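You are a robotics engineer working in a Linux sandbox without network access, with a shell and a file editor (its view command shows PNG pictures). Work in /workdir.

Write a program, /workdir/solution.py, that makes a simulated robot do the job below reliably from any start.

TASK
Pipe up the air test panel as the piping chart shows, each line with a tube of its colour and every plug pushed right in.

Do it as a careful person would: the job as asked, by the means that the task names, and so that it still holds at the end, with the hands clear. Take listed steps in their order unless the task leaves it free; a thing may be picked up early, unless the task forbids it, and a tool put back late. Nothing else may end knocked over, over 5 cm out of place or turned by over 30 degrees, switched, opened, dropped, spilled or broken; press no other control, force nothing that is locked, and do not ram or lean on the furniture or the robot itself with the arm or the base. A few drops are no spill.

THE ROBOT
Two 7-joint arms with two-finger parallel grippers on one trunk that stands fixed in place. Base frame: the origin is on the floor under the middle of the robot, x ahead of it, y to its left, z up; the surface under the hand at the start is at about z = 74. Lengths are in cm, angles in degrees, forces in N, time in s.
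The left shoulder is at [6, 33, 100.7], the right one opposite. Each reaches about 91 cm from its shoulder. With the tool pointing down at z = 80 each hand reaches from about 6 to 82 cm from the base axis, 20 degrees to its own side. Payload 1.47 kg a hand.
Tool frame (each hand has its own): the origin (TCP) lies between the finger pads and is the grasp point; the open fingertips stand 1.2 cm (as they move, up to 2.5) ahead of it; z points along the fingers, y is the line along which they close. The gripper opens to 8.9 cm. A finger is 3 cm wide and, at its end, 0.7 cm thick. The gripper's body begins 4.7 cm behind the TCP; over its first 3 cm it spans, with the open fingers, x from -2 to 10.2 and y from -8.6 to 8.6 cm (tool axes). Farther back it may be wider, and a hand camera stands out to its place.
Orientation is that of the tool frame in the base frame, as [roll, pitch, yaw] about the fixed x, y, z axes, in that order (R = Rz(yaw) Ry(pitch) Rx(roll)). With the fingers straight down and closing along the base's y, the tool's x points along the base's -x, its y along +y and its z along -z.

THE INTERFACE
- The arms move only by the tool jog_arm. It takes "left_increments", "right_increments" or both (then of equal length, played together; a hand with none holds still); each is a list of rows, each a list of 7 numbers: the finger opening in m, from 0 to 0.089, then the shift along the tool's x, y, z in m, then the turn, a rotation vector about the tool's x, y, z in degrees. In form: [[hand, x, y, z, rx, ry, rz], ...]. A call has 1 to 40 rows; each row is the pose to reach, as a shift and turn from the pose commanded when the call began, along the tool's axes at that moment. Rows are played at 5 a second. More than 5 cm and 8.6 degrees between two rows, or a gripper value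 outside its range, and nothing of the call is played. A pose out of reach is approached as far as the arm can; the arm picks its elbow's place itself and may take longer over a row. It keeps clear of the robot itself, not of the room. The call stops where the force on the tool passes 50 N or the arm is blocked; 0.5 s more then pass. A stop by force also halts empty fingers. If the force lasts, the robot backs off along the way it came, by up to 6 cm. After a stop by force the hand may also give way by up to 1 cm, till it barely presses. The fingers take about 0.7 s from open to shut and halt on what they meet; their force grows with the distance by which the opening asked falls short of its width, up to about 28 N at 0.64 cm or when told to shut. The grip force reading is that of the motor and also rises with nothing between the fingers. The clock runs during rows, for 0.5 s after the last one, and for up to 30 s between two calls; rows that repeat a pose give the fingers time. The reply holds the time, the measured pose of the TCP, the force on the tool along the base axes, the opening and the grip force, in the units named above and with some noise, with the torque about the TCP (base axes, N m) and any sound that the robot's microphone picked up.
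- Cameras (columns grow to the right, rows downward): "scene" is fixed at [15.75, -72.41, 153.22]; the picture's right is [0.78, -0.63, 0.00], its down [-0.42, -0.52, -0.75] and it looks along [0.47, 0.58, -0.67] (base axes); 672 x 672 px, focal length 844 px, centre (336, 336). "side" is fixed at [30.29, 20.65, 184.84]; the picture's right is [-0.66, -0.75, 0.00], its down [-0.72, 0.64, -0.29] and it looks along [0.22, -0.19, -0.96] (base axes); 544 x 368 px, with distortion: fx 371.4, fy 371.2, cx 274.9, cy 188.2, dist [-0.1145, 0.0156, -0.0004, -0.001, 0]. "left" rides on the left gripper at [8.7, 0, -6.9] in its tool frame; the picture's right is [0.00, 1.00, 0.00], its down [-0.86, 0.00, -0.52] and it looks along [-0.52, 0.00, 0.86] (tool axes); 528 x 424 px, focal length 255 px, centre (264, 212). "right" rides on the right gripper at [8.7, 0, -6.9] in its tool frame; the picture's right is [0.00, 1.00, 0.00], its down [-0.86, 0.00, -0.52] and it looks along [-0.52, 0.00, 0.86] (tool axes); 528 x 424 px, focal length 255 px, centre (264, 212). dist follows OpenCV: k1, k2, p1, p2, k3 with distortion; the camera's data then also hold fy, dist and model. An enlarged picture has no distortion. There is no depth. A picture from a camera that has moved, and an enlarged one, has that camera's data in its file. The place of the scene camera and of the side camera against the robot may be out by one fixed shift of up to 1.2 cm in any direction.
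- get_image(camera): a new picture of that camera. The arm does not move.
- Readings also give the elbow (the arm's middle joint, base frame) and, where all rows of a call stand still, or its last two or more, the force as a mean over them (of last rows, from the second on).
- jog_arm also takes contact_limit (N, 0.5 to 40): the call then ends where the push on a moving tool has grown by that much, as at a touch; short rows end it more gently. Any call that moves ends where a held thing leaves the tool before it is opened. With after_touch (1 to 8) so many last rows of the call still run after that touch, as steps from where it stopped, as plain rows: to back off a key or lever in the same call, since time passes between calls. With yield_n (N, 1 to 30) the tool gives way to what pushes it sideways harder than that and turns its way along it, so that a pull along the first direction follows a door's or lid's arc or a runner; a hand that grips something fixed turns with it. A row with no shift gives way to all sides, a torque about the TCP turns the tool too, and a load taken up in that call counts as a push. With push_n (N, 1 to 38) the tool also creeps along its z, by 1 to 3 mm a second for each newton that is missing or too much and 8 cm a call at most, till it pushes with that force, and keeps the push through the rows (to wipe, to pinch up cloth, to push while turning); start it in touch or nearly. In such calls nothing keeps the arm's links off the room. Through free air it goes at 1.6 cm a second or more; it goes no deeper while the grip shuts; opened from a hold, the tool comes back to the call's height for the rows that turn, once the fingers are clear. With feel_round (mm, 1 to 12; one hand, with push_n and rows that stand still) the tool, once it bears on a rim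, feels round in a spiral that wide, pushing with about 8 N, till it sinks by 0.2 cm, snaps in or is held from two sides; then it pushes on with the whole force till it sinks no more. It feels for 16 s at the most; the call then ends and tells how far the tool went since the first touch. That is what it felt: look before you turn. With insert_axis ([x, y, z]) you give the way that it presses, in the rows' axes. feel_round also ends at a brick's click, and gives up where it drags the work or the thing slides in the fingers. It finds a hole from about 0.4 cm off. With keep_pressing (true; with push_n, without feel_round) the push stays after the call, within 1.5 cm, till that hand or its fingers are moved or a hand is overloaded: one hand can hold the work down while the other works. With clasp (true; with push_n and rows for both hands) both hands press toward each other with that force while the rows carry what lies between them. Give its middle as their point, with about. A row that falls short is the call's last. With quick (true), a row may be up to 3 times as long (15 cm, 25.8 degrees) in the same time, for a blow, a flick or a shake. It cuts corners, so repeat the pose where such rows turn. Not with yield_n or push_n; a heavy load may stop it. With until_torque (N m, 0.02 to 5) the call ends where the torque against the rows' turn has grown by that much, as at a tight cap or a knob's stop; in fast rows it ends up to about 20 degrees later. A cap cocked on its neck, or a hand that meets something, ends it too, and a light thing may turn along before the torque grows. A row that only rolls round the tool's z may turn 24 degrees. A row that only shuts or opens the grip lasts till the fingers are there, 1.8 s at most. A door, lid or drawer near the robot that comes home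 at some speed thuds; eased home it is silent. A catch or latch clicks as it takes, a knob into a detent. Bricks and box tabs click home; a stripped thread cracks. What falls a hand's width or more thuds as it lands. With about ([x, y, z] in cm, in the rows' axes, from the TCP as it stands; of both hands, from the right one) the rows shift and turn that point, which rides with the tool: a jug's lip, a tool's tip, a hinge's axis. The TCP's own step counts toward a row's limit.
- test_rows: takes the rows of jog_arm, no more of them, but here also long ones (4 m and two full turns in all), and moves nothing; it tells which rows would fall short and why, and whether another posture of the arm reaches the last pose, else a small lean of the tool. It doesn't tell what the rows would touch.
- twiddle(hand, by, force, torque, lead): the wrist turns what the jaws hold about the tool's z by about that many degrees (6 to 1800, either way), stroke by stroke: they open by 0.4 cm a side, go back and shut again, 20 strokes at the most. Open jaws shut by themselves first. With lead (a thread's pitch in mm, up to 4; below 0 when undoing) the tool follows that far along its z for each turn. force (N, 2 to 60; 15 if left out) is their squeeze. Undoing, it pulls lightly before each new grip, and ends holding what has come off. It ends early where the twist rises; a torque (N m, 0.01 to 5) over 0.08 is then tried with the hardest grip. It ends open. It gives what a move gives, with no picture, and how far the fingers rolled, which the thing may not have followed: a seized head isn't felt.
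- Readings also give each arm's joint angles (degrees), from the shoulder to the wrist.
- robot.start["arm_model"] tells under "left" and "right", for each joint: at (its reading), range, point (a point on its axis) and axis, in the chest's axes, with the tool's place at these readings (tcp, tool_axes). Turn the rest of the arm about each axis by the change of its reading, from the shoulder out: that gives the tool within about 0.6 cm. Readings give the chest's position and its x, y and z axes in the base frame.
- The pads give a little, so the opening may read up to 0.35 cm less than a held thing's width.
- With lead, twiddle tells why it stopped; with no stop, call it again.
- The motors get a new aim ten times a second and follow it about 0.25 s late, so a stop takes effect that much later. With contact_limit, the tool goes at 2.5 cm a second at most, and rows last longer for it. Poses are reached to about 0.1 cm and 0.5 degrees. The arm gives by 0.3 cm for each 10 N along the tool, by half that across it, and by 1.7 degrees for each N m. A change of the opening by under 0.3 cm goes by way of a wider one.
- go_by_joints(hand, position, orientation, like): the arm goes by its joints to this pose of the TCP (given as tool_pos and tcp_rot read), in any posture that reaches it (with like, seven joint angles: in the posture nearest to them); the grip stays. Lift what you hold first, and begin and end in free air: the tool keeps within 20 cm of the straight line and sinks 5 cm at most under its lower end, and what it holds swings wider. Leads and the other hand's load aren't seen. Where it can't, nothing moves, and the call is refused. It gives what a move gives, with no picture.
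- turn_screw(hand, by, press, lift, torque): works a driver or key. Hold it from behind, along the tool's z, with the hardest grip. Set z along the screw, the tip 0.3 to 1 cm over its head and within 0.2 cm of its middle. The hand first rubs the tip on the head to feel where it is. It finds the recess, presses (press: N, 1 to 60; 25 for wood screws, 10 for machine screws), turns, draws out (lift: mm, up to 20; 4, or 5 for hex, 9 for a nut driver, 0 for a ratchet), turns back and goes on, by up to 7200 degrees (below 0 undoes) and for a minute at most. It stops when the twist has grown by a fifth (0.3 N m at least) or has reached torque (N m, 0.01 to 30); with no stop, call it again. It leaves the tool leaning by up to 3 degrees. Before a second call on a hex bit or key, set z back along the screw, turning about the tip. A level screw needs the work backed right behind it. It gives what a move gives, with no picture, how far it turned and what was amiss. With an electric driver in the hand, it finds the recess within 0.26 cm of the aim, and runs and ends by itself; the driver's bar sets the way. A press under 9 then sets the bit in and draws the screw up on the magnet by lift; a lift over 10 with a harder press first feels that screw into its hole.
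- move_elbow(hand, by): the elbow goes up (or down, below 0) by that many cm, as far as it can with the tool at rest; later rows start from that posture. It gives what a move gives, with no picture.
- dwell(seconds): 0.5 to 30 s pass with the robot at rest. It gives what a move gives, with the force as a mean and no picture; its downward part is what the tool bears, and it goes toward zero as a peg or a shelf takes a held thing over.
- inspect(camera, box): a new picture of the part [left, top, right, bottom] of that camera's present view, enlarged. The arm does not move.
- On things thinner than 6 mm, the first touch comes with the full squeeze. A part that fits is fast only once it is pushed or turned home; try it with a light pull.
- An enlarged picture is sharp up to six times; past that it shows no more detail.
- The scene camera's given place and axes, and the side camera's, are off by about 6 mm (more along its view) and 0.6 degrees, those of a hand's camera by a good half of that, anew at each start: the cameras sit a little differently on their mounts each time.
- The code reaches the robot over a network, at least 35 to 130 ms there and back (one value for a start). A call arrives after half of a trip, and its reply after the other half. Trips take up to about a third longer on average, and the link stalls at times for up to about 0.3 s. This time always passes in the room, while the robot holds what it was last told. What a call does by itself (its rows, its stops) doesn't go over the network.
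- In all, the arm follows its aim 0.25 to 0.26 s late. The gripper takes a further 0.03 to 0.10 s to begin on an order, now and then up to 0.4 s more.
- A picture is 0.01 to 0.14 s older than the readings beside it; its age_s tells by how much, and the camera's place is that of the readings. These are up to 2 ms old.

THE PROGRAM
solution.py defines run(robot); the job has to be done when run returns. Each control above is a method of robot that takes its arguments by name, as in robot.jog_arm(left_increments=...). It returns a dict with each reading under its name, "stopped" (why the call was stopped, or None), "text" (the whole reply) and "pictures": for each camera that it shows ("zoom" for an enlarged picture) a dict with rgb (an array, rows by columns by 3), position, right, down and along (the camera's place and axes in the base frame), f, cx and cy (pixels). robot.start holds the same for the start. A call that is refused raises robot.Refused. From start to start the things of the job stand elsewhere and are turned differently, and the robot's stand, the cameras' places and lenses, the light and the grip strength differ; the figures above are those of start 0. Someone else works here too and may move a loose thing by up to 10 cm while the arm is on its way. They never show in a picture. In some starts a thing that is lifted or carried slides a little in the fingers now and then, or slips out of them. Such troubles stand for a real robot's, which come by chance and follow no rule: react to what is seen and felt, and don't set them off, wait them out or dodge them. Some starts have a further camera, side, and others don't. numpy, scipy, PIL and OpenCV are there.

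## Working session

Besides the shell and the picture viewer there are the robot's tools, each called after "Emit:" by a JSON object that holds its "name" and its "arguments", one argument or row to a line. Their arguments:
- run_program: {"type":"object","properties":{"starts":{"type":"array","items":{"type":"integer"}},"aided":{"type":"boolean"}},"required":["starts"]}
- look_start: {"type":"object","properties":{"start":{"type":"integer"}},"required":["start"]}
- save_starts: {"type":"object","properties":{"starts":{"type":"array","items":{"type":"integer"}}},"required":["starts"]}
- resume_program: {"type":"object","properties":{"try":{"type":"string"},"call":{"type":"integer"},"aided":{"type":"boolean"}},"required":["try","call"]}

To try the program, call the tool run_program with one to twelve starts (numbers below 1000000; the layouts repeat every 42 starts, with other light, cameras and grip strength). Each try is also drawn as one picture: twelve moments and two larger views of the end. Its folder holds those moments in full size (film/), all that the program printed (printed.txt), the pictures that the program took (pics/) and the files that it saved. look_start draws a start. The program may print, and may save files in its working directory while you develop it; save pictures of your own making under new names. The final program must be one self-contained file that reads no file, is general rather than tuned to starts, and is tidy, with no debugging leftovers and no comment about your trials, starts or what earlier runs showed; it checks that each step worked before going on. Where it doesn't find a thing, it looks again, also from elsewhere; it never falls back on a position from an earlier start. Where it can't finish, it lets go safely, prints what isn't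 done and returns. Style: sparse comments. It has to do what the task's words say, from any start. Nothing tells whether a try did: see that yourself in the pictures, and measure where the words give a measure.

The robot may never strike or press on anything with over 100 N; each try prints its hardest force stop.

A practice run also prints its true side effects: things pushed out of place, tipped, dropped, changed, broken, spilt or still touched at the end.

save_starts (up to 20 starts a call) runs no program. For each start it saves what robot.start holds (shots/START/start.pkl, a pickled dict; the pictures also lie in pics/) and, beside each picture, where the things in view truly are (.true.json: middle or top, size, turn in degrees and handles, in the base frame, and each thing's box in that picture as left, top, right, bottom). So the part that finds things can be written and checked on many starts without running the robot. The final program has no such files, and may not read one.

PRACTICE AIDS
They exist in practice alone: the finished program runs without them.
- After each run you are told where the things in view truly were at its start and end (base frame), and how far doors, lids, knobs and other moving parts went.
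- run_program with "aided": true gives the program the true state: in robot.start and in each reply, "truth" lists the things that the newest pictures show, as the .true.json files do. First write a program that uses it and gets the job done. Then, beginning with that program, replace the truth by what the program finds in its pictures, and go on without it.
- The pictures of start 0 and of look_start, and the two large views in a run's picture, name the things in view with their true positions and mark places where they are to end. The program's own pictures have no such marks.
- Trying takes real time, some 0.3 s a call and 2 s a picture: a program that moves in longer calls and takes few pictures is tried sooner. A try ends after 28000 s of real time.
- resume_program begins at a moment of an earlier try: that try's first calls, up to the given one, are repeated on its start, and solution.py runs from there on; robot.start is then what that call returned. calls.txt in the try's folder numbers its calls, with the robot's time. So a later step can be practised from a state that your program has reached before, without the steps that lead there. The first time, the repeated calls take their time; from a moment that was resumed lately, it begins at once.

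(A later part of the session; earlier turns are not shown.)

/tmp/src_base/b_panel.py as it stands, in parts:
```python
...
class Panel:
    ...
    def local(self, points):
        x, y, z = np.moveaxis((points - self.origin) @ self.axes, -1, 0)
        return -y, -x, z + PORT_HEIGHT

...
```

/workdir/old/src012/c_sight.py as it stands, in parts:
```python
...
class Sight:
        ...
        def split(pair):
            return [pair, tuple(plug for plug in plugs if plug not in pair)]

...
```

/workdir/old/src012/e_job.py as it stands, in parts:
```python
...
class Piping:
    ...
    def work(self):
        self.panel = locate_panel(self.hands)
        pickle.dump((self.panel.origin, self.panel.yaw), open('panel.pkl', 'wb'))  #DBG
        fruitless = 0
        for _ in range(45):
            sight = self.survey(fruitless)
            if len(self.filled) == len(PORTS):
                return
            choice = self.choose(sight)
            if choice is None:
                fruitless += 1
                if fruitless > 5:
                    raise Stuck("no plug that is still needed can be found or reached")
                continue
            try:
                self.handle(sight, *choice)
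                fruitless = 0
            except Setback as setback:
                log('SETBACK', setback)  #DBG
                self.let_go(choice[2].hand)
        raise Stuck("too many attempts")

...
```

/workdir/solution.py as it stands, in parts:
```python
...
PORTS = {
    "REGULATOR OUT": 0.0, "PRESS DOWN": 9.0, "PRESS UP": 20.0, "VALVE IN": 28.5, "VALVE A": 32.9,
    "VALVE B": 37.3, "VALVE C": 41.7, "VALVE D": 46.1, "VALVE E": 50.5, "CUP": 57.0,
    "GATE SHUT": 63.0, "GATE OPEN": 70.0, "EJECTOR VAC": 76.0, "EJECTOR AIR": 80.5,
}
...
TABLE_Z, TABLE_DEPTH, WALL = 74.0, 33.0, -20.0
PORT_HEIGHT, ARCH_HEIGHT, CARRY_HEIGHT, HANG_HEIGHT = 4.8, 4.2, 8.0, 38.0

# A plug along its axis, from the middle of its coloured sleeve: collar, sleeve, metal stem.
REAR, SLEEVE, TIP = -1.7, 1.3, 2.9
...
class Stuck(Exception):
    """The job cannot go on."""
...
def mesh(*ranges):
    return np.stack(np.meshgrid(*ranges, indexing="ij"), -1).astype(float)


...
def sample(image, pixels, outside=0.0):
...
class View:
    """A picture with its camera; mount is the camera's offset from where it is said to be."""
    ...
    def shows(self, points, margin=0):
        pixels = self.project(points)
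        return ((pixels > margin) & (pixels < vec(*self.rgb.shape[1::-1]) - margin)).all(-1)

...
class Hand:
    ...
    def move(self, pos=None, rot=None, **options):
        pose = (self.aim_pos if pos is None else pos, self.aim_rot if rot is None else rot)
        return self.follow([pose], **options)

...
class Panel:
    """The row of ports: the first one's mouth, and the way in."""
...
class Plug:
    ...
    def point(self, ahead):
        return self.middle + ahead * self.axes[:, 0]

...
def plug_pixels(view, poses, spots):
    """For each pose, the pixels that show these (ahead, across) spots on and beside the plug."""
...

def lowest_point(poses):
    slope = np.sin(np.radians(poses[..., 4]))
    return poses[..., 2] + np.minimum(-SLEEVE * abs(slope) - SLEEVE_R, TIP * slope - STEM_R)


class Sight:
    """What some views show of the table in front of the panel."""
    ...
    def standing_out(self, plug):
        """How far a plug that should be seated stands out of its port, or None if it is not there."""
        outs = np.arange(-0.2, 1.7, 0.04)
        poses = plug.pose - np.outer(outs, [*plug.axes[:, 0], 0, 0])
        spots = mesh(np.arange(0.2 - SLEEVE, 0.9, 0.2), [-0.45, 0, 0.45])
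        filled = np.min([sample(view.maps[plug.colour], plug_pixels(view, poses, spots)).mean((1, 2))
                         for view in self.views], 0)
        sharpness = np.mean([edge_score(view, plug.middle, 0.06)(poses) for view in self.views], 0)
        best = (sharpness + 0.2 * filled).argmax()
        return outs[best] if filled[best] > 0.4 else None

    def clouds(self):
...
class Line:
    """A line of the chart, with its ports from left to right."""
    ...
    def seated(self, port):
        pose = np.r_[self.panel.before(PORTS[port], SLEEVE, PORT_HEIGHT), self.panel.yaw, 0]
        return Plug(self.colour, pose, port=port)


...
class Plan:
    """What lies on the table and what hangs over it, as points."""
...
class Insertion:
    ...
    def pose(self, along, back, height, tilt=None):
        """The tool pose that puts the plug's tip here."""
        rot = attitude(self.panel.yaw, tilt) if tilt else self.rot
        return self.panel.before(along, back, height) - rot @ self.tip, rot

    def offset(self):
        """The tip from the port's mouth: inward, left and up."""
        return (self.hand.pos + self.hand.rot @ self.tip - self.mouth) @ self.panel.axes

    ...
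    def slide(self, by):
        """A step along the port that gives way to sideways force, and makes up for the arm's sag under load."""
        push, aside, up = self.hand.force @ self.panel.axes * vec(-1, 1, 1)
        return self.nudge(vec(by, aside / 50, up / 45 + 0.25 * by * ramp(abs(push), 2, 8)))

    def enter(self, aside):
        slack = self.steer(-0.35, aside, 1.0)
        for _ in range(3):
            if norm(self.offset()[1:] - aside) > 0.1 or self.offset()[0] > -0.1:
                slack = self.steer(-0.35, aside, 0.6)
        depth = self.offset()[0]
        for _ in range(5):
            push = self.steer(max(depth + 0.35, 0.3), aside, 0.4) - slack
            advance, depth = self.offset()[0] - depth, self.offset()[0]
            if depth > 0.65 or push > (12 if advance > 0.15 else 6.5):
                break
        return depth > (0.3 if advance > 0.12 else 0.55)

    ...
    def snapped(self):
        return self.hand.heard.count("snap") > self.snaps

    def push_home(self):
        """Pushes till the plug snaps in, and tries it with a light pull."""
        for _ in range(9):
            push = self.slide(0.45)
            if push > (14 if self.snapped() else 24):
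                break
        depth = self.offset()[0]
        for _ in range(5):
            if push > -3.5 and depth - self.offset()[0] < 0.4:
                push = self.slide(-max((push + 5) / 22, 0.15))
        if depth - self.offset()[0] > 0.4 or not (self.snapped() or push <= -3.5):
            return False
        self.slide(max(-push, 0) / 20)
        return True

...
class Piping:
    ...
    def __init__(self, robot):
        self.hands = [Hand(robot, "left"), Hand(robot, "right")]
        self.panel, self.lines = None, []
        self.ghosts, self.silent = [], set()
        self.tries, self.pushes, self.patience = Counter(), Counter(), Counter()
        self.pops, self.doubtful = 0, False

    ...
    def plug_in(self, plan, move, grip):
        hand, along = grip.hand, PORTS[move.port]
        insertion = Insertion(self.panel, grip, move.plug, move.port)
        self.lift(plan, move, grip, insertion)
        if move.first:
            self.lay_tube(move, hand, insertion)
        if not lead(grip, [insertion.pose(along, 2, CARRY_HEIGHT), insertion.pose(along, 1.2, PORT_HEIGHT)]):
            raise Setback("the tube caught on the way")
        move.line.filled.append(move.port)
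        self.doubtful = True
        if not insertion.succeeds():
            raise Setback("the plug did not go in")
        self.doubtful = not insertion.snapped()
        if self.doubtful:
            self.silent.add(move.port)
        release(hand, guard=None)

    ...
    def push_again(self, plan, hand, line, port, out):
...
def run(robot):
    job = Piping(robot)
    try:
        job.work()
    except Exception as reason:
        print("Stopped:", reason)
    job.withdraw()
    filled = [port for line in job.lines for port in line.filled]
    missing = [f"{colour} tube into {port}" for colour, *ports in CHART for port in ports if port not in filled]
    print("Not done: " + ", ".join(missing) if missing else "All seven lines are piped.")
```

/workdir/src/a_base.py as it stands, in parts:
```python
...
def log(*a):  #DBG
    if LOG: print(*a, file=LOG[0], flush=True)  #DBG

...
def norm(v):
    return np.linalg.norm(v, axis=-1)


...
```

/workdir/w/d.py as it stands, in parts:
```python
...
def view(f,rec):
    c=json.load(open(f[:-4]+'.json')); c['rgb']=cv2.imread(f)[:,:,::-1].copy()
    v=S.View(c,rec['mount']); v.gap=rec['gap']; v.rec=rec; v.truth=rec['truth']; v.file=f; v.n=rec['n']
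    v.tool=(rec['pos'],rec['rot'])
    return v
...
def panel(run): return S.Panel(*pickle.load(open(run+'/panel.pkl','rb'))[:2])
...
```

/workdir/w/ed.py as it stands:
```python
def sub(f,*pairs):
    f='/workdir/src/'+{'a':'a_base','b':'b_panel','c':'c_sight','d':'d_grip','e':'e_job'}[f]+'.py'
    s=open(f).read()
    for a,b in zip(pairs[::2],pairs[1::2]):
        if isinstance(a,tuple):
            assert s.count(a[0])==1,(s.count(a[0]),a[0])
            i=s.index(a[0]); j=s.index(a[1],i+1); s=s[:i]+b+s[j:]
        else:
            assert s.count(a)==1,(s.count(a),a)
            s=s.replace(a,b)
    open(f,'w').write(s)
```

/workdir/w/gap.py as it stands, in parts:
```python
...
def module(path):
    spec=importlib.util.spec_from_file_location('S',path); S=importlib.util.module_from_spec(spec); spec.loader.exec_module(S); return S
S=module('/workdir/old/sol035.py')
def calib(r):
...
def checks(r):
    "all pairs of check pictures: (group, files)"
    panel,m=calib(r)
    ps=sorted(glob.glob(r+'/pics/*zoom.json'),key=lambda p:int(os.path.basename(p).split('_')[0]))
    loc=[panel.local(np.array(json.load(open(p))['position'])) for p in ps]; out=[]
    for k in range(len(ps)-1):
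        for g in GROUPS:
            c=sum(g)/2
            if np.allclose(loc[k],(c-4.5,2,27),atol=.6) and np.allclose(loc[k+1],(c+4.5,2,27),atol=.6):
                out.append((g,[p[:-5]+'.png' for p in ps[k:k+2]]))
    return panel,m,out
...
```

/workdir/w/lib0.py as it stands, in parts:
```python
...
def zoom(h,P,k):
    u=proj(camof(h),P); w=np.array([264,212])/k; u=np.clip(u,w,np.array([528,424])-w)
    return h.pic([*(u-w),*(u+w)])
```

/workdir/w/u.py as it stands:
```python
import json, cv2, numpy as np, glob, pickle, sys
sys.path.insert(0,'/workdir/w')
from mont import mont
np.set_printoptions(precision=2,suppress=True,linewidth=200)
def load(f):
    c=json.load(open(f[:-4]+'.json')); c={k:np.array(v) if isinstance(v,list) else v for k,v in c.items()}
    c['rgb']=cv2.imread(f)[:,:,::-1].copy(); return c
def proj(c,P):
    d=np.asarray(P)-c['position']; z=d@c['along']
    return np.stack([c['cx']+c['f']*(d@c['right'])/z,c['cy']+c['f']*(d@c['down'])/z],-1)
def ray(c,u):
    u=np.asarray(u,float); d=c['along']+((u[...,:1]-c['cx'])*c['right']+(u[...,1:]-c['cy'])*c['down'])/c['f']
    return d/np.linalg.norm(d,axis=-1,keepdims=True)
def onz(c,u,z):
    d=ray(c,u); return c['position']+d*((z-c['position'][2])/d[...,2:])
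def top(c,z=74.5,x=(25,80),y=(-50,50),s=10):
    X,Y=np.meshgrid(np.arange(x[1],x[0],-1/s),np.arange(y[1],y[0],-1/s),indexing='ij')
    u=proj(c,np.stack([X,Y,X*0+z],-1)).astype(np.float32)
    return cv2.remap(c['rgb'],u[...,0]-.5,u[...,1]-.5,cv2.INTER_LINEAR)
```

View /tmp/a.png

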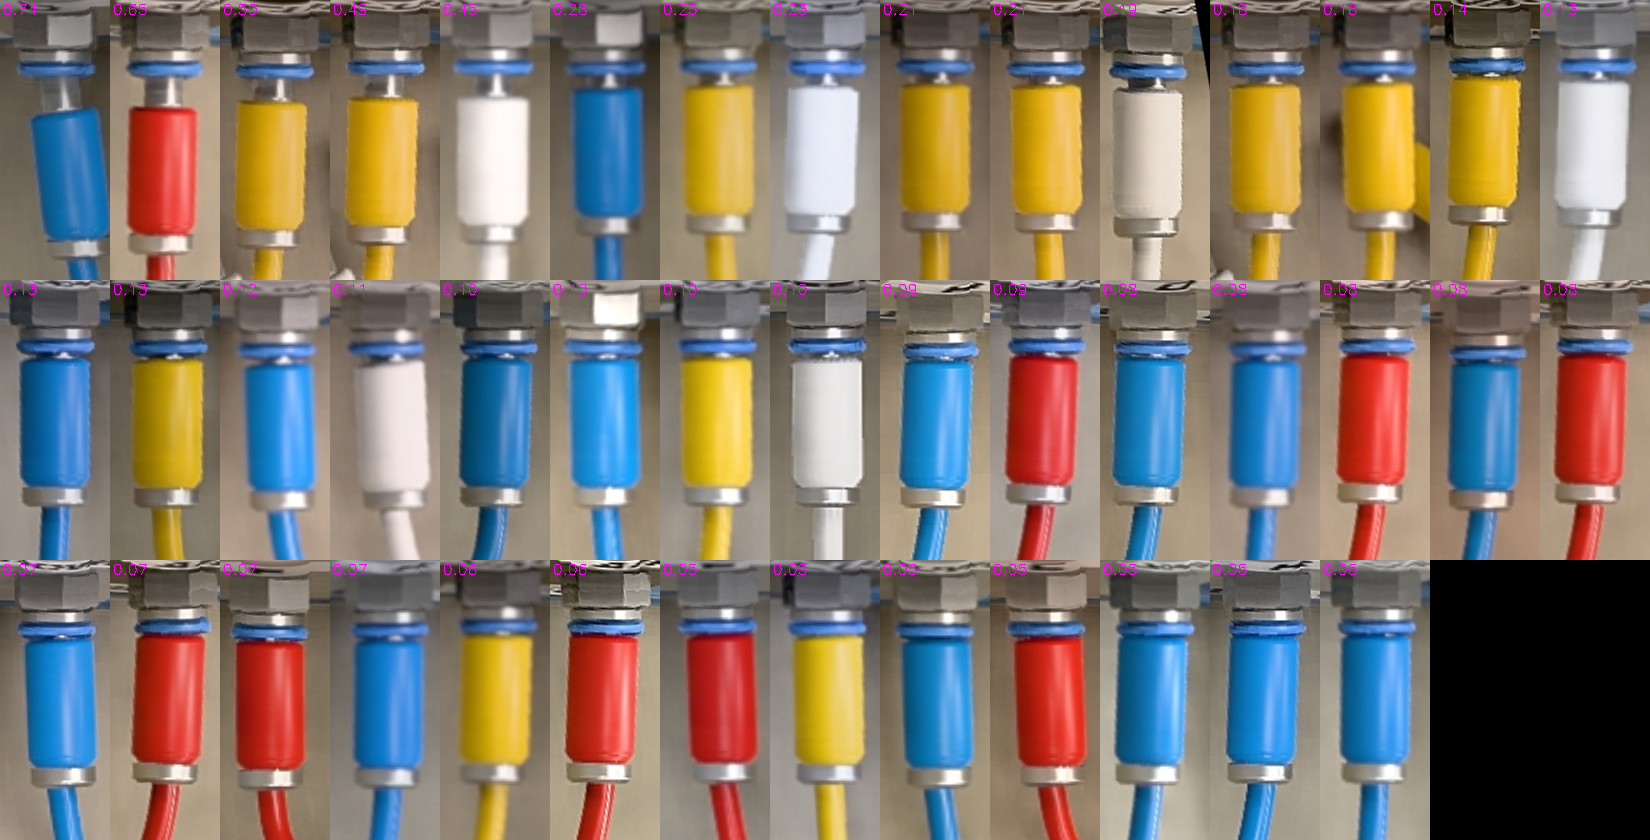

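```bash
cd /workdir && for x in "024_start1571:GATE SHUT" "024_start1617:CUP" "024_start1429:PRESS DOWN" "032_start2311:EJECTOR VAC" "032_start2065:GATE OPEN" "024_start1750:CUP" "024_start1384:GATE OPEN" "034_start2399:VALVE D" "032_start1979:VALVE E"; do r=${x%%:*}; p=${x##*:}; echo $x; grep -E 'nudge|PUSHED|PLUGGED|heard' runs/$r/log.txt | sed -E "s/.*EXTRA//" | grep -B10 "PLUGGED $p" | tail -11 | head -10 | sed 's/snapsnap//' | cut -c1-100; done
```

```text
024_start1571:GATE SHUT
   nudge [ 1.12 -0.01 -0.17] [-10.49   0.38   3.28] 1.41 
   nudge [ 1.45  0.01 -0.17] [-13.33   1.44   2.57] 1.41 
 {'heard': 'snap'}
   nudge [ 1.51 -0.02 -0.17] [-18.65   0.66   3.3 ] 1.41 
   nudge [1.53 0.02 0.01] [-0.41 -1.15 -4.47] 1.41 
   nudge [1.54 0.02 0.11] [ 1.88 -2.07 -4.73] 1.41 
   nudge [1.54 0.02 0.1 ] [ 2.93 -0.78 -3.54] 1.41 
   nudge [1.54 0.01 0.11] [ 5.05 -0.17 -3.33] 1.41 
   PUSHED snap True depth 1.51 pull -5.1 [1.54 0.01 0.11]
   nudge [1.54 0.02 0.11] [ 2.43 -0.14  0.46] 1.41 
024_start1617:CUP
   nudge [ 0.49 -0.02 -0.2 ] [-2.65 -0.41 -2.94] 1.4 
   nudge [ 0.87 -0.02 -0.18] [-3.49 -0.03 -3.05] 1.4 
   nudge [ 1.11 -0.02 -0.16] [-8.59 -0.96 -0.65] 1.4 
   nudge [ 1.41 -0.01 -0.17] [-11.28  -0.31  -1.39] 1.4 
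 {'heard': 'snap'}
   nudge [ 1.63 -0.02 -0.16] [-15.3    0.28   0.28] 1.4 
   nudge [ 1.63 -0.03 -0.08] [ 2.89  0.51 -4.71] 1.4 
   nudge [ 1.63 -0.03 -0.06] [ 5.11  0.54 -4.54] 1.4 
   PUSHED snap True depth 1.63 pull -5.1 [ 1.63 -0.03 -0.06]
   nudge [ 1.63 -0.02 -0.06] [ 1.07 -0.08  0.69] 1.4 
024_start1429:PRESS DOWN
   nudge [ 0.56 -0.02  0.  ] [-4.04 -1.43 -1.67] 1.4 
   nudge [ 0.97 -0.03 -0.04] [-3.13 -0.9  -2.01] 1.4 
   nudge [ 1.15 -0.03 -0.03] [-10.09  -0.26   2.27] 1.4 
 {'heard': 'snap'}
   nudge [ 1.57 -0.03 -0.03] [-10.05  -0.98  -0.87] 1.4 snap
   nudge [ 1.65 -0.03 -0.04] [-16.88   0.16   0.16] 1.4 snap
   nudge [ 1.65 -0.03  0.01] [ 2.34 -0.2  -4.48] 1.4 snap
   nudge [ 1.64 -0.01 -0.01] [ 4.25 -0.36 -3.61] 1.4 snap
   PUSHED snap True depth 1.65 pull -4.3 [ 1.64 -0.01 -0.01]
   nudge [ 1.64 -0.02 -0.01] [ 1.08 -0.37 -0.38] 1.4 snap
032_start2311:EJECTOR VAC
   nudge [0.3  0.02 0.01] [ 0.3   0.36 -0.31] 1.39 
   nudge [0.57 0.02 0.01] [-3.63 -0.08  2.06] 1.39 
   nudge [ 0.86 -0.01 -0.01] [-3.33 -0.24  1.93] 1.39 
   nudge [ 1.13 -0.02 -0.01] [-8.37 -0.08  2.67] 1.39 
   nudge [ 1.43 -0.03  0.  ] [-10.69  -0.42   1.48] 1.39 
 {'heard': 'snap'}
   nudge [ 1.55 -0.01 -0.02] [-16.44  -0.78   2.86] 1.39 
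   nudge [ 1.56 -0.01  0.03] [ 5.87 -0.65 -5.92] 1.39 
   PUSHED snap True depth 1.55 pull -5.9 [ 1.56 -0.01  0.03]
   nudge [ 1.56 -0.01  0.03] [-2.85  0.37 -1.6 ] 1.39 
032_start2065:GATE OPEN
   nudge [ 0.76  0.02 -0.1 ] [-4.3   0.74 -1.6 ] 1.41 snap
   nudge [ 0.97  0.   -0.09] [-9.89  1.65  1.96] 1.41 snap
   nudge [ 1.14  0.01 -0.11] [-14.6    0.86   1.85] 1.41 snap
 {'heard': 'snap'}
   nudge [ 1.48  0.02 -0.06] [-16.49   0.72   0.78] 1.41 
   nudge [1.5  0.01 0.1 ] [ 3.26 -1.2  -4.48] 1.41 
   nudge [1.49 0.01 0.11] [ 3.09 -0.91 -3.28] 1.41 
   nudge [1.49 0.01 0.12] [ 6.99 -0.7  -3.75] 1.41 
   PUSHED snap True depth 1.48 pull -7.0 [1.49 0.01 0.12]
   nudge [1.49 0.01 0.12] [ 1.46 -0.59  0.98] 1.41 
024_start1750:CUP
   nudge [ 1.24 -0.03 -0.2 ] [-12.62  -0.22   1.47] 1.4 
 {'heard': 'snap'}
   nudge [ 1.68 -0.03 -0.23] [-13.53  -1.62   0.38] 1.4 
   nudge [ 1.68 -0.03 -0.23] [-19.77  -1.77   1.  ] 1.4 
   nudge [ 1.71 -0.02 -0.03] [-0.02  1.94 -6.54] 1.4 
   nudge [ 1.7  -0.02 -0.  ] [ 2.1   1.86 -5.42] 1.4 
   nudge [ 1.7  -0.03  0.01] [ 3.1   1.72 -4.34] 1.4 
   nudge [ 1.7  -0.03  0.02] [ 7.24  1.22 -5.71] 1.4 
   PUSHED snap True depth 1.68 pull -7.2 [ 1.7  -0.03  0.02]
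   nudge [ 1.7  -0.03 -0.01] [ 0.09 -0.55  2.68] 1.4 
024_start1384:GATE OPEN
   nudge [ 0.53 -0.03 -0.04] [-2.56 -1.58 -0.44] 1.4 
   nudge [ 0.82 -0.01 -0.04] [-3.63 -1.65  0.37] 1.4 
   nudge [ 1.1  -0.03 -0.02] [-6.9  -1.72  0.67] 1.4 
   nudge [ 1.28 -0.01 -0.05] [-13.14  -0.58   2.14] 1.4 
 {'heard': 'snap'}
   nudge [ 1.68 -0.01 -0.05] [-13.65  -0.05   0.97] 1.4 
   nudge [ 1.69 -0.03 -0.1 ] [-22.04  -1.12   3.2 ] 1.4 
   nudge [ 1.69 -0.02 -0.01] [ 3.6   0.46 -5.69] 1.4 
   PUSHED snap True depth 1.69 pull -3.6 [ 1.69 -0.02 -0.01]
   nudge [ 1.69 -0.02 -0.01] [-1.78  1.03 -2.4 ] 1.4 
034_start2399:VALVE D
032_start1979:VALVE E
   nudge [0.96 0.   0.01] [-2.98 -1.2   2.56] 1.37 snap
   nudge [1.12 0.   0.02] [-8.23 -1.88  3.41] 1.37 snap
   nudge [ 1.23 -0.    0.01] [-12.31  -2.47   2.91] 1.37 snap
 {'heard': 'snap'}
   nudge [1.66 0.01 0.01] [-10.68  -1.33  -0.13] 1.37 
   nudge [ 1.67  0.02 -0.01] [-19.5   -2.57   2.24] 1.37 
   nudge [1.67 0.02 0.01] [ 1.09  2.85 -4.1 ] 1.37 
   nudge [1.66 0.01 0.02] [ 4.5   3.35 -4.84] 1.37 
   PUSHED snap True depth 1.67 pull -4.5 [1.66 0.01 0.02]
   nudge [1.66 0.01 0.02] [-1.67  0.99 -1.5 ] 1.37 
```

```bash
cd /workdir && cat > w/sv.py <<'EOF'
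# sv.py RUNDIR side [from to]: survey pictures of a clean run
from gap import *
r=sys.argv[1]; side=sys.argv[2]; panel,m=calib(r)
ps=sorted(glob.glob(r+'/pics/*zoom.json'),key=lambda p:int(os.path.basename(p).split('_')[0])); T=[]
for p in ps:
    a,b,h=panel.local(np.array(json.load(open(p))['position']))
    if h>42 and (a<39)==(side=='l'):
        t=cv2.resize(cv2.imread(p[:-5]+'.png'),(352,283),interpolation=cv2.INTER_AREA); cv2.putText(t,os.path.basename(p)[:3],(2,274),0,.6,(255,0,255),2); T.append(t)
n=-(-len(T)//5); T+=[T[0]*0]*5
cv2.imwrite('/tmp/a.png',np.vstack([np.hstack(T[k*5:k*5+5]) for k in range(n)]))
EOF
./py w/sv.py runs/035_start3294 l
```

```text
(no output)
```

View /tmp/a.png

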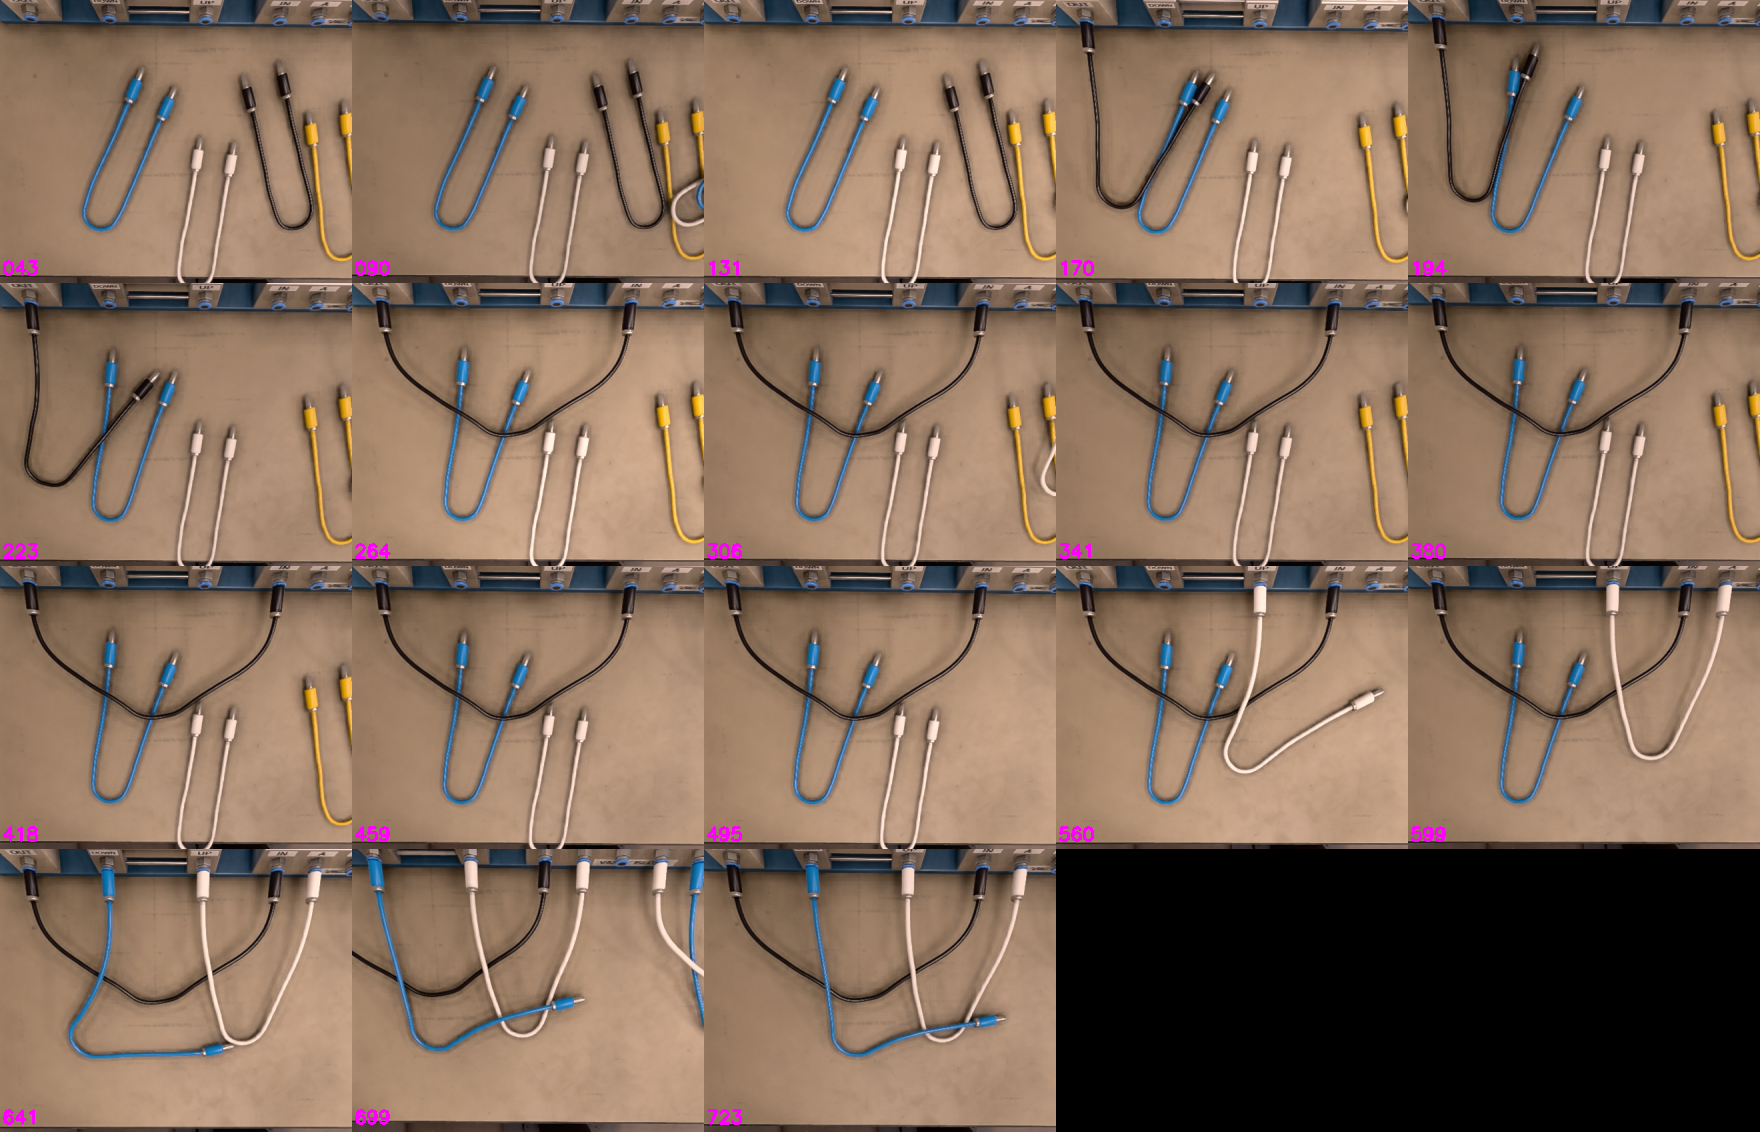

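```bash
cd /workdir && ./py - <<'EOF'
from gap import *
import re
from scipy.ndimage import gaussian_filter1d as g1
R=pickle.load(open('/tmp/strips.pkl','rb'))
A=np.arange(2.8,-3.8,-.02); Sd=np.arange(1.1,-1.1,-.02)
Z=dict(black=2.82,white=2.8,blue=2.825,red=2.835,yellow=2.83)
def meas(t,old,sig=.07,w=.5):
    t=t[:,abs(Sd)<w].astype(np.float32)
    if t[20:230].max(-1).min()==0: return np.nan
    d=g1(t,sig/.02,axis=0,order=1)
    ring=(d[...,2]-d[...,0]).mean(1); ring=A[np.where(abs(A-1.55)<.25,ring,-1e9).argmax()]
    e=A[np.where(abs(A+1.3+old)<.21,S.norm(d.mean(1)),-1e9).argmax()]
    return ring-e
G={}
for x in R: G.setdefault((x['r'],x['port']),np.nanmean([meas(t,x['old']) for t in x['T']])-Z[x['colour']])
rows=[]
for r in sorted({k[0] for k in G}):
    if not os.path.exists(r+'/log.txt') or '036' in r: continue
    N=[]
    for l in open(r+'/log.txt'):
        if l.startswith('   nudge'):
            a=re.findall(r'\[([^\]]*)\]',l); N.append([*map(float,a[0].split()),*map(float,a[1].split())])
        elif 'PUSHED' in l: ok='True' in l; 
        elif 'PLUGGED' in l:
            p=l.split('PLUGGED')[1].strip(); M=np.array(N[-8:]); k=len(N)-len(M)+(-M[:,3]).argmax(); N=np.array(N)
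            if ok and (r,p) in G: rows.append((-N[k,3],N[k,0]-N[k-1,0],N[k-1,3]-N[k,3],N[k:,3].max(),G[r,p]))
            N=[]
X=np.array(rows); print(len(X))
for lo,hi in ((14,16),(16,18),(18,20),(20,30)):
    for a,b in ((-1,.03),(.03,.07),(.07,.15),(.15,.25),(.25,2)):
        k=(X[:,0]>=lo)&(X[:,0]<hi)&(X[:,1]>=a)&(X[:,1]<b)
        if k.any(): print('push',lo,hi,'adv',a,b,'n',k.sum(),'gap>.05',(X[k,4]>.05).sum(),np.sort(X[k,4])[-4:])
print(X[X[:,4]>.05])
for lo,hi in ((3,4),(4,5),(5,6),(6,9)):
    k=(X[:,3]>=lo)&(X[:,3]<hi); print('pull',lo,hi,k.sum(),(X[k,4]>.05).sum())
EOF
```

```text
475
push 14 16 adv -1 0.03 n 1 gap>.05 0 [0.02]
push 14 16 adv 0.03 0.07 n 3 gap>.05 0 [-0.01 -0.01  0.01]
push 14 16 adv 0.07 0.15 n 23 gap>.05 0 [0.02 0.02 0.03 0.04]
push 14 16 adv 0.15 0.25 n 49 gap>.05 2 [0.03 0.03 0.12 0.13]
push 14 16 adv 0.25 2 n 31 gap>.05 1 [0.02 0.03 0.03 0.1 ]
push 16 18 adv -1 0.03 n 20 gap>.05 1 [0.02 0.03 0.03 0.1 ]
push 16 18 adv 0.03 0.07 n 11 gap>.05 0 [0.   0.01 0.02 0.02]
push 16 18 adv 0.07 0.15 n 17 gap>.05 3 [0.05 0.08 0.09 0.12]
push 16 18 adv 0.15 0.25 n 14 gap>.05 0 [0.02 0.02 0.03 0.03]
push 16 18 adv 0.25 2 n 2 gap>.05 1 [0.   0.12]
push 18 20 adv -1 0.03 n 93 gap>.05 1 [0.03 0.04 0.04 0.15]
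push 18 20 adv 0.03 0.07 n 20 gap>.05 1 [0.03 0.03 0.03 0.13]
push 18 20 adv 0.07 0.15 n 18 gap>.05 1 [0.03 0.04 0.05 0.05]
push 18 20 adv 0.15 0.25 n 8 gap>.05 1 [0.01 0.02 0.03 0.06]
push 18 20 adv 0.25 2 n 3 gap>.05 0 [-0.   -0.    0.04]
push 20 30 adv -1 0.03 n 124 gap>.05 4 [0.05 0.06 0.08 0.25]
push 20 30 adv 0.03 0.07 n 24 gap>.05 0 [0.02 0.02 0.02 0.03]
push 20 30 adv 0.07 0.15 n 8 gap>.05 0 [0.01 0.03 0.03 0.05]
push 20 30 adv 0.15 0.25 n 3 gap>.05 0 [-0.01  0.    0.  ]
push 20 30 adv 0.25 2 n 3 gap>.05 0 [0.02 0.05 0.05]
[[15.5   0.32  1.42  6.56  0.1 ]
 [22.04  0.01  8.39  3.6   0.25]
 [18.59  0.2   4.85  3.94  0.06]
 [16.88  0.08  6.83  4.25  0.12]
 [24.96  0.01 11.77  9.32  0.08]
 [15.71  0.16  5.1   4.9   0.13]
 [16.04  0.14  3.63  3.92  0.08]
 [18.65  0.06  5.32  5.05  0.13]
 [17.11  0.01  5.63  6.26  0.1 ]
 [15.3   0.22  4.02  5.11  0.12]
 [19.77  0.    6.24  7.24  0.15]
 [18.67  0.15  5.32  4.72  0.05]
 [16.49  0.34  1.89  6.99  0.12]
 [23.91  0.   10.94  5.97  0.05]
 [24.93  0.   10.99  5.92  0.06]
 [16.44  0.12  5.75  5.87  0.09]]
pull 3 4 85 3
pull 4 5 177 3
pull 5 6 138 5
pull 6 9 74 4
```

```bash
cd /workdir && grep -n -B2 -A14 'except Setback' src/e*.py; grep -n -A22 'def push_again' src/e*.py; grep -n -B6 -A6 "log('EMPTY'" src/e*.py; grep -n 'def standing_out' src/*.py
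```

```text
423-                self.plug_in(plan, move, grip)
424-            return True
425:        except Setback:
426-            log('SETBACK', traceback.format_exc().splitlines()[-1])  #DBG
427-            if grip:
428-                grip.hand.picture()  #DBG
429-                move.line.failed.append(grip.point)
430-                self.put_back(plan, move, grip)
431-            return False
432-
433-    def find_grip(self, plan, move, hand):
434-        plug = move.plug
435-        seen = Plug(plug.colour, plug.pose)
436-        self.look_closely(plan, hand, plug.middle).locate(plug, plan.sight.view_of(plug.middle).place)
437-        log('   fitted', plug, truth_near(plan.sight.view_of(seen.middle), plug.point(0.6)))  #DBG
438-        seated = (norm(plan.stubs - plug.middle) < 0.9).any()
439-        hidden = plug.likeness < 0.5
510:    def push_again(self, plan, hand, line, port, out):
511-        log('RESEAT', port, out)  #DBG
512-        self.silent.discard(port)
513-        self.pushes[port] += 1
514-        if self.pushes[port] > 3:
515-            line.filled.remove(port)
516-            raise Stuck(f"the plug in {port} does not stay in")
517-        plug = line.seated(port)
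518-        plug.place(np.r_[plug.point(-out), plug.pose[3:]])
519-        grip = Grip(plan, hand, "sleeve", -0.3, plug.point(-0.3), plug.yaw, TILT)
520-        with suppress(Setback):
521-            take(grip)
522-            Insertion(self.panel, grip, plug, port).push_home()
523-        if hand.gap < 0.3:
524-            line.filled.remove(port)
525-        release(hand)
526-
527-    def put_back(self, plan, move, grip):
528-        """Lays down whatever the fingers still hold, and lifts the hand clear."""
529-        hand = grip.hand
530-        if hand.opening < 0.3 < hand.gap and hand.pos[2] > grip.pos[2] + 1:
531-            way, grip.target = [], (grip.pos + grip.entry + 0.3 * UP, grip.rot)
532-            if norm((hand.pos - grip.target[0])[:2]) > 3 and hand.pos[2] > self.panel.table + PORT_HEIGHT + 1:
279-                go(*hand.camera_pose(place, attitude(self.panel.yaw)))
280-                views.append(hand.picture(CLEAR_BOX - side * vec(52, 0, 52, 0)))
281-            sight = Sight(views, self.panel)
282-            for line, port in group:
283-                out = sight.standing_out(line.seated(port))
284-                if out is None:
285:                    log('EMPTY', port)  #DBG
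286-                    line.filled.remove(port)
287-                elif out > min(0.1 + 0.08 * self.pushes[port], 0.22) or port in self.silent:
288-                    self.push_again(Plan(sight, []), hand, line, port, out)
289-                    return False
290-        return True
291-
src/c_sight.py:323:    def standing_out(self, plug):
```

```bash
cd /workdir && ./py - <<'EOF'
from ed import *
sub('a','''PORT_HEIGHT, ARCH_HEIGHT, CARRY_HEIGHT, HANG_HEIGHT = 4.8, 4.2, 8.0, 38.0
''','''PORT_HEIGHT, ARCH_HEIGHT, CARRY_HEIGHT, HANG_HEIGHT = 4.8, 4.2, 8.0, 38.0
RING_THICK = 0.22  # the blue ring at a port's mouth, which the sleeve of a seated plug touches
''')
sub('c','''def lowest_point(poses):
''','''def gap_to_ring(view, plug, rough):
    """Measures from the ring's far edge to the sleeve's rear edge, so that errors of the camera cancel."""
    ahead = np.arange(-3.6, 2.2, 0.02)
    pixels = plug_pixels(view, plug.pose[None], mesh(ahead, np.linspace(-0.48, 0.48, 25)))[0]
    steps = gaussian_filter(sample(view.rgb.astype(np.float32), pixels).mean(1), (3.5, 0), order=(1, 0))
    ring = ahead[((steps[:, 0] - steps[:, 2]) * (abs(ahead - SLEEVE - RING_THICK) < 0.27)).argmax()]
    rear = ahead[(norm(steps) * (abs(ahead + SLEEVE + rough) < 0.21)).argmax()]
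    return ring - rear - 2 * SLEEVE - RING_THICK


def lowest_point(poses):
''',
'''        return outs[best] if filled[best] > 0.4 else None
''','''        if filled[best] <= 0.4:
            return None
        views = [view for view in self.views if view.shows(plug.point(SLEEVE + 0.7), 14)] or self.views
        return np.mean([gap_to_ring(view, plug, outs[best]) for view in views])
''')
sub('e','''            push = self.slide(0.45)
            if push > (14 if self.snapped() else 24):
                break
''','''            depth = self.offset()[0]
            push = self.slide(0.35 if self.snapped() else 0.45)
            if push > 24 or (self.snapped() and push > 15 and self.offset()[0] - depth < 0.05):
                break
''','''        """Pushes till the plug snaps in, and tries it with a light pull."""
        for _ in range(9):
''','''        """Pushes till the plug has snapped in and goes no farther, and tries it with a light pull."""
        for _ in range(11):
''',
'''        self.ghosts, self.silent = [], set()
''','''        self.ghosts, self.silent, self.proud = [], set(), set()
''',
'''                out = sight.standing_out(line.seated(port))
''','''                out = sight.standing_out(line.seated(port))
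                self.proud.discard(port)
''',
'''                elif out > min(0.1 + 0.08 * self.pushes[port], 0.22) or port in self.silent:
                    self.push_again(Plan(sight, []), hand, line, port, out)
                    return False
''','''                elif out > 0.065 + 0.01 * self.pushes[port] or port in self.silent:
                    self.proud.add(port)
                    if self.pushes[port] < 4:
                        self.push_again(Plan(sight, []), hand, line, port, out)
                        return False
''',
'''        self.silent.discard(port)
        self.pushes[port] += 1
        if self.pushes[port] > 3:
            line.filled.remove(port)
            raise Stuck(f"the plug in {port} does not stay in")
''','''        print(f"{port}: the plug stands {10 * out:.1f} mm out; pushing it again.")
        self.silent.discard(port)
        self.pushes[port] += 1
''',
'''        except Setback:
            log('SETBACK', traceback.format_exc().splitlines()[-1])  #DBG
''','''        except Setback as setback:
            log('SETBACK', traceback.format_exc().splitlines()[-1])  #DBG
            print(f"{move.port}: {setback}; looking again.")
''',
'''        move.line.filled.append(move.port)
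        self.doubtful = True
''','''        move.line.filled.append(move.port)
        self.doubtful, self.pushes[move.port] = True, 0
''')
EOF
./fin; awk 'length>120' solution.py; cat > w/gap4.py <<'EOF'
# gaps by the current solution's measure: gap4.py 'runs/035*' (final check only unless 'all')
from gap import *
from multiprocessing import Pool
N=module('/workdir/solution.py')
def one(r):
    panel,m,cs=checks(r); panel=N.Panel(panel.origin,panel.yaw); lines=[N.Line(panel,*e) for e in N.CHART]; o={}
    for g,fs in cs[-4:]:
        sight=N.Sight([N.View(load(f),m[g[0]>42]) for f in fs],panel)
        o.update({p:sight.standing_out(l.seated(p)) for l in lines for p in l.ports if g[0]<=N.PORTS[p]<=g[1]})
    return r[5:]+' '+' '.join('  -- ' if o.get(p) is None else '%5.1f'%(10*o[p]) for p in N.PORTS)
if __name__=='__main__':
    print(' '*13,*('%5s'%p.split()[-1] for p in N.PORTS))
    with Pool(2) as p: print(*p.map(one,sorted(glob.glob(sys.argv[1]))),sep='\n')
EOF
./py w/gap4.py 'runs/03[45]*'
```

```text
                OUT  DOWN    UP    IN     A     B     C     D     E   CUP  SHUT  OPEN   VAC   AIR
034_start2399   0.0   0.0  -0.3   0.1  -0.2   0.2   0.0   0.3   0.3   0.3   0.1  -0.1   0.2   0.3
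034_start2477   0.1   0.1  -0.3   0.4  -0.4   0.1   0.0   0.1   0.1   0.2   0.0  -0.3   0.3   0.1
034_start2516  -0.3   0.2  -0.6  -0.1  -0.5  -0.1  -0.1   0.0   0.2   0.0  -0.1  -0.1   0.1   0.3
034_start2535   0.0   0.3  -0.3   0.0  -0.2   0.2  -0.3  -0.1   0.2   0.0  -0.1   0.1   0.1   0.1
034_start2589   0.0   0.1  -0.2   0.2   0.0   0.2  -0.3  -0.2   0.0   0.0  -0.2  -0.1  -0.1   0.0
034_start2623   0.2   0.2  -0.3   0.3  -0.3   0.4  -0.4   0.1   0.0  -0.1   0.1  -0.2   0.1   0.2
034_start2654   0.1   0.0  -0.1   0.1  -0.2   0.1  -0.1   0.3   0.3   0.3   0.0  -0.1   0.2   0.2
034_start2705   0.0   0.3  -0.4   0.3  -0.2   0.5  -0.2  -0.2   0.3   0.0  -0.1  -0.3   0.1  -0.1
034_start2743   0.0  -0.1  -0.4   0.0  -0.2   0.0  -0.2   0.1   0.2   0.0   0.0   0.0   0.0   0.4
034_start2801  -0.2  -0.1  -0.2   0.0  -0.2   0.1   0.0  -0.1   0.0  -0.1  -0.1  -0.1  -0.1   0.2
034_start2835  -0.1  -0.1  -0.3  -0.1  -0.3  -0.2   0.0   0.4   0.5   0.1   0.1   0.0   0.1   0.3
034_start2884   0.0   0.1   0.0   0.2  -0.3   0.0  -0.2   0.0   0.1   0.0  -0.1  -0.1   0.0   0.0
035_start2940  -0.1   0.0  -0.3   0.0  -0.2  -0.1  -0.3   0.0   0.1   0.0   0.0   0.0   0.3   0.2
035_start2986   0.0   0.2  -0.2   0.0  -0.3   0.8  -0.1   0.1   0.2   2.1  -0.1  -0.1   0.4   0.8
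035_start3033  -0.1   0.0  -0.5   0.1  -0.4  -0.1  -0.4   0.2   0.3   0.3   0.2  -0.1   1.4   0.3
035_start3076  -0.2   0.1  -0.2  -0.2  -0.2  -0.2  -0.1  -0.1   0.1   0.0  -0.2  -0.1   0.0   0.1
035_start3119  -0.2  -0.1  -0.3   0.3  -0.4   0.1  -0.1  -0.2   0.1   0.0  -0.2   0.0   0.1   0.1
035_start3162   0.2   0.7  -0.3   0.1  -0.3   0.2  -0.2   0.0   0.5   0.1   0.1  -0.1   0.1   0.2
035_start3206  -0.2   0.1  -0.3  -0.2  -0.6   0.0  -0.2  -0.2   0.0   0.0   0.0  -0.4  -0.1   0.1
035_start3250  -0.2  -0.4  -0.3   0.0  -0.5  -0.1  -0.2   0.4   0.1   0.1   0.1  -0.2   0.1  -0.1
035_start3294   0.0   0.1  -0.2   0.2  -0.4   0.8  -0.2   0.2   0.4   0.3   0.2   0.0   0.3   0.4
035_start3338   0.1  -0.2  -0.1   0.1  -0.3   0.2   0.2  -0.2   0.1  -0.1   0.0   0.0   0.2   0.1
035_start3382   0.1   0.0  -0.5   0.0  -0.2   0.0  -0.2  -0.1   0.4   0.0   0.5   0.0   0.1   0.3
035_start3425   0.3   0.0  -0.3   0.4  -0.3   0.2   0.0   0.2   0.2   0.3   0.3   0.2   0.2   0.3
```

```bash
cd /workdir && ./py - <<'EOF'
from ed import *
sub('e','''    filled = [port for line in job.lines for port in line.filled]
''','''    filled = {port for line in job.lines for port in line.filled} - job.proud
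''')
EOF
sed -i 's/\.proud/.protruding/g' src/e*.py; ./fin; awk 'length>120' solution.py; diff old/sol035.py solution.py; cp solution.py old/sol037.py; cp -r src old/src037; md5sum solution.py
```

```text
32a33
> RING_THICK = 0.22  # the blue ring at a port's mouth, which the sleeve of a seated plug touches
634a636,645
> def gap_to_ring(view, plug, rough):
>     """Measures from the ring's far edge to the sleeve's rear edge, so that errors of the camera cancel."""
>     ahead = np.arange(-3.6, 2.2, 0.02)
>     pixels = plug_pixels(view, plug.pose[None], mesh(ahead, np.linspace(-0.48, 0.48, 25)))[0]
>     steps = gaussian_filter(sample(view.rgb.astype(np.float32), pixels).mean(1), (3.5, 0), order=(1, 0))
>     ring = ahead[((steps[:, 0] - steps[:, 2]) * (abs(ahead - SLEEVE - RING_THICK) < 0.27)).argmax()]
>     rear = ahead[(norm(steps) * (abs(ahead + SLEEVE + rough) < 0.21)).argmax()]
>     return ring - rear - 2 * SLEEVE - RING_THICK
> 
> 
793c804,807
<         return outs[best] if filled[best] > 0.4 else None
---
>         if filled[best] <= 0.4:
>             return None
>         views = [view for view in self.views if view.shows(plug.point(SLEEVE + 0.7), 14)] or self.views
>         return np.mean([gap_to_ring(view, plug, outs[best]) for view in views])
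1275,1278c1289,1293
<         """Pushes till the plug snaps in, and tries it with a light pull."""
<         for _ in range(9):
<             push = self.slide(0.45)
<             if push > (14 if self.snapped() else 24):
---
>         """Pushes till the plug has snapped in and goes no farther, and tries it with a light pull."""
>         for _ in range(11):
>             depth = self.offset()[0]
>             push = self.slide(0.35 if self.snapped() else 0.45)
>             if push > 24 or (self.snapped() and push > 15 and self.offset()[0] - depth < 0.05):
1302c1317
<         self.ghosts, self.silent = [], set()
---
>         self.ghosts, self.silent, self.protruding = [], set(), set()
1388a1404
>                 self.protruding.discard(port)
1391,1393c1407,1411
<                 elif out > min(0.1 + 0.08 * self.pushes[port], 0.22) or port in self.silent:
<                     self.push_again(Plan(sight, []), hand, line, port, out)
<                     return False
---
>                 elif out > 0.065 + 0.01 * self.pushes[port] or port in self.silent:
>                     self.protruding.add(port)
>                     if self.pushes[port] < 4:
>                         self.push_again(Plan(sight, []), hand, line, port, out)
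>                         return False
1524c1542,1543
<         except Setback:
---
>         except Setback as setback:
>             print(f"{move.port}: {setback}; looking again.")
1566c1585
<         self.doubtful = True
---
>         self.doubtful, self.pushes[move.port] = True, 0
1600a1620
>         print(f"{port}: the plug stands {10 * out:.1f} mm out; pushing it again.")
1603,1605d1622
<         if self.pushes[port] > 3:
<             line.filled.remove(port)
<             raise Stuck(f"the plug in {port} does not stay in")
1650c1667
<     filled = [port for line in job.lines for port in line.filled]
---
>     filled = {port for line in job.lines for port in line.filled} - job.protruding
0c875fcfe21b824cbf0b2442e3c4b463  solution.py
```

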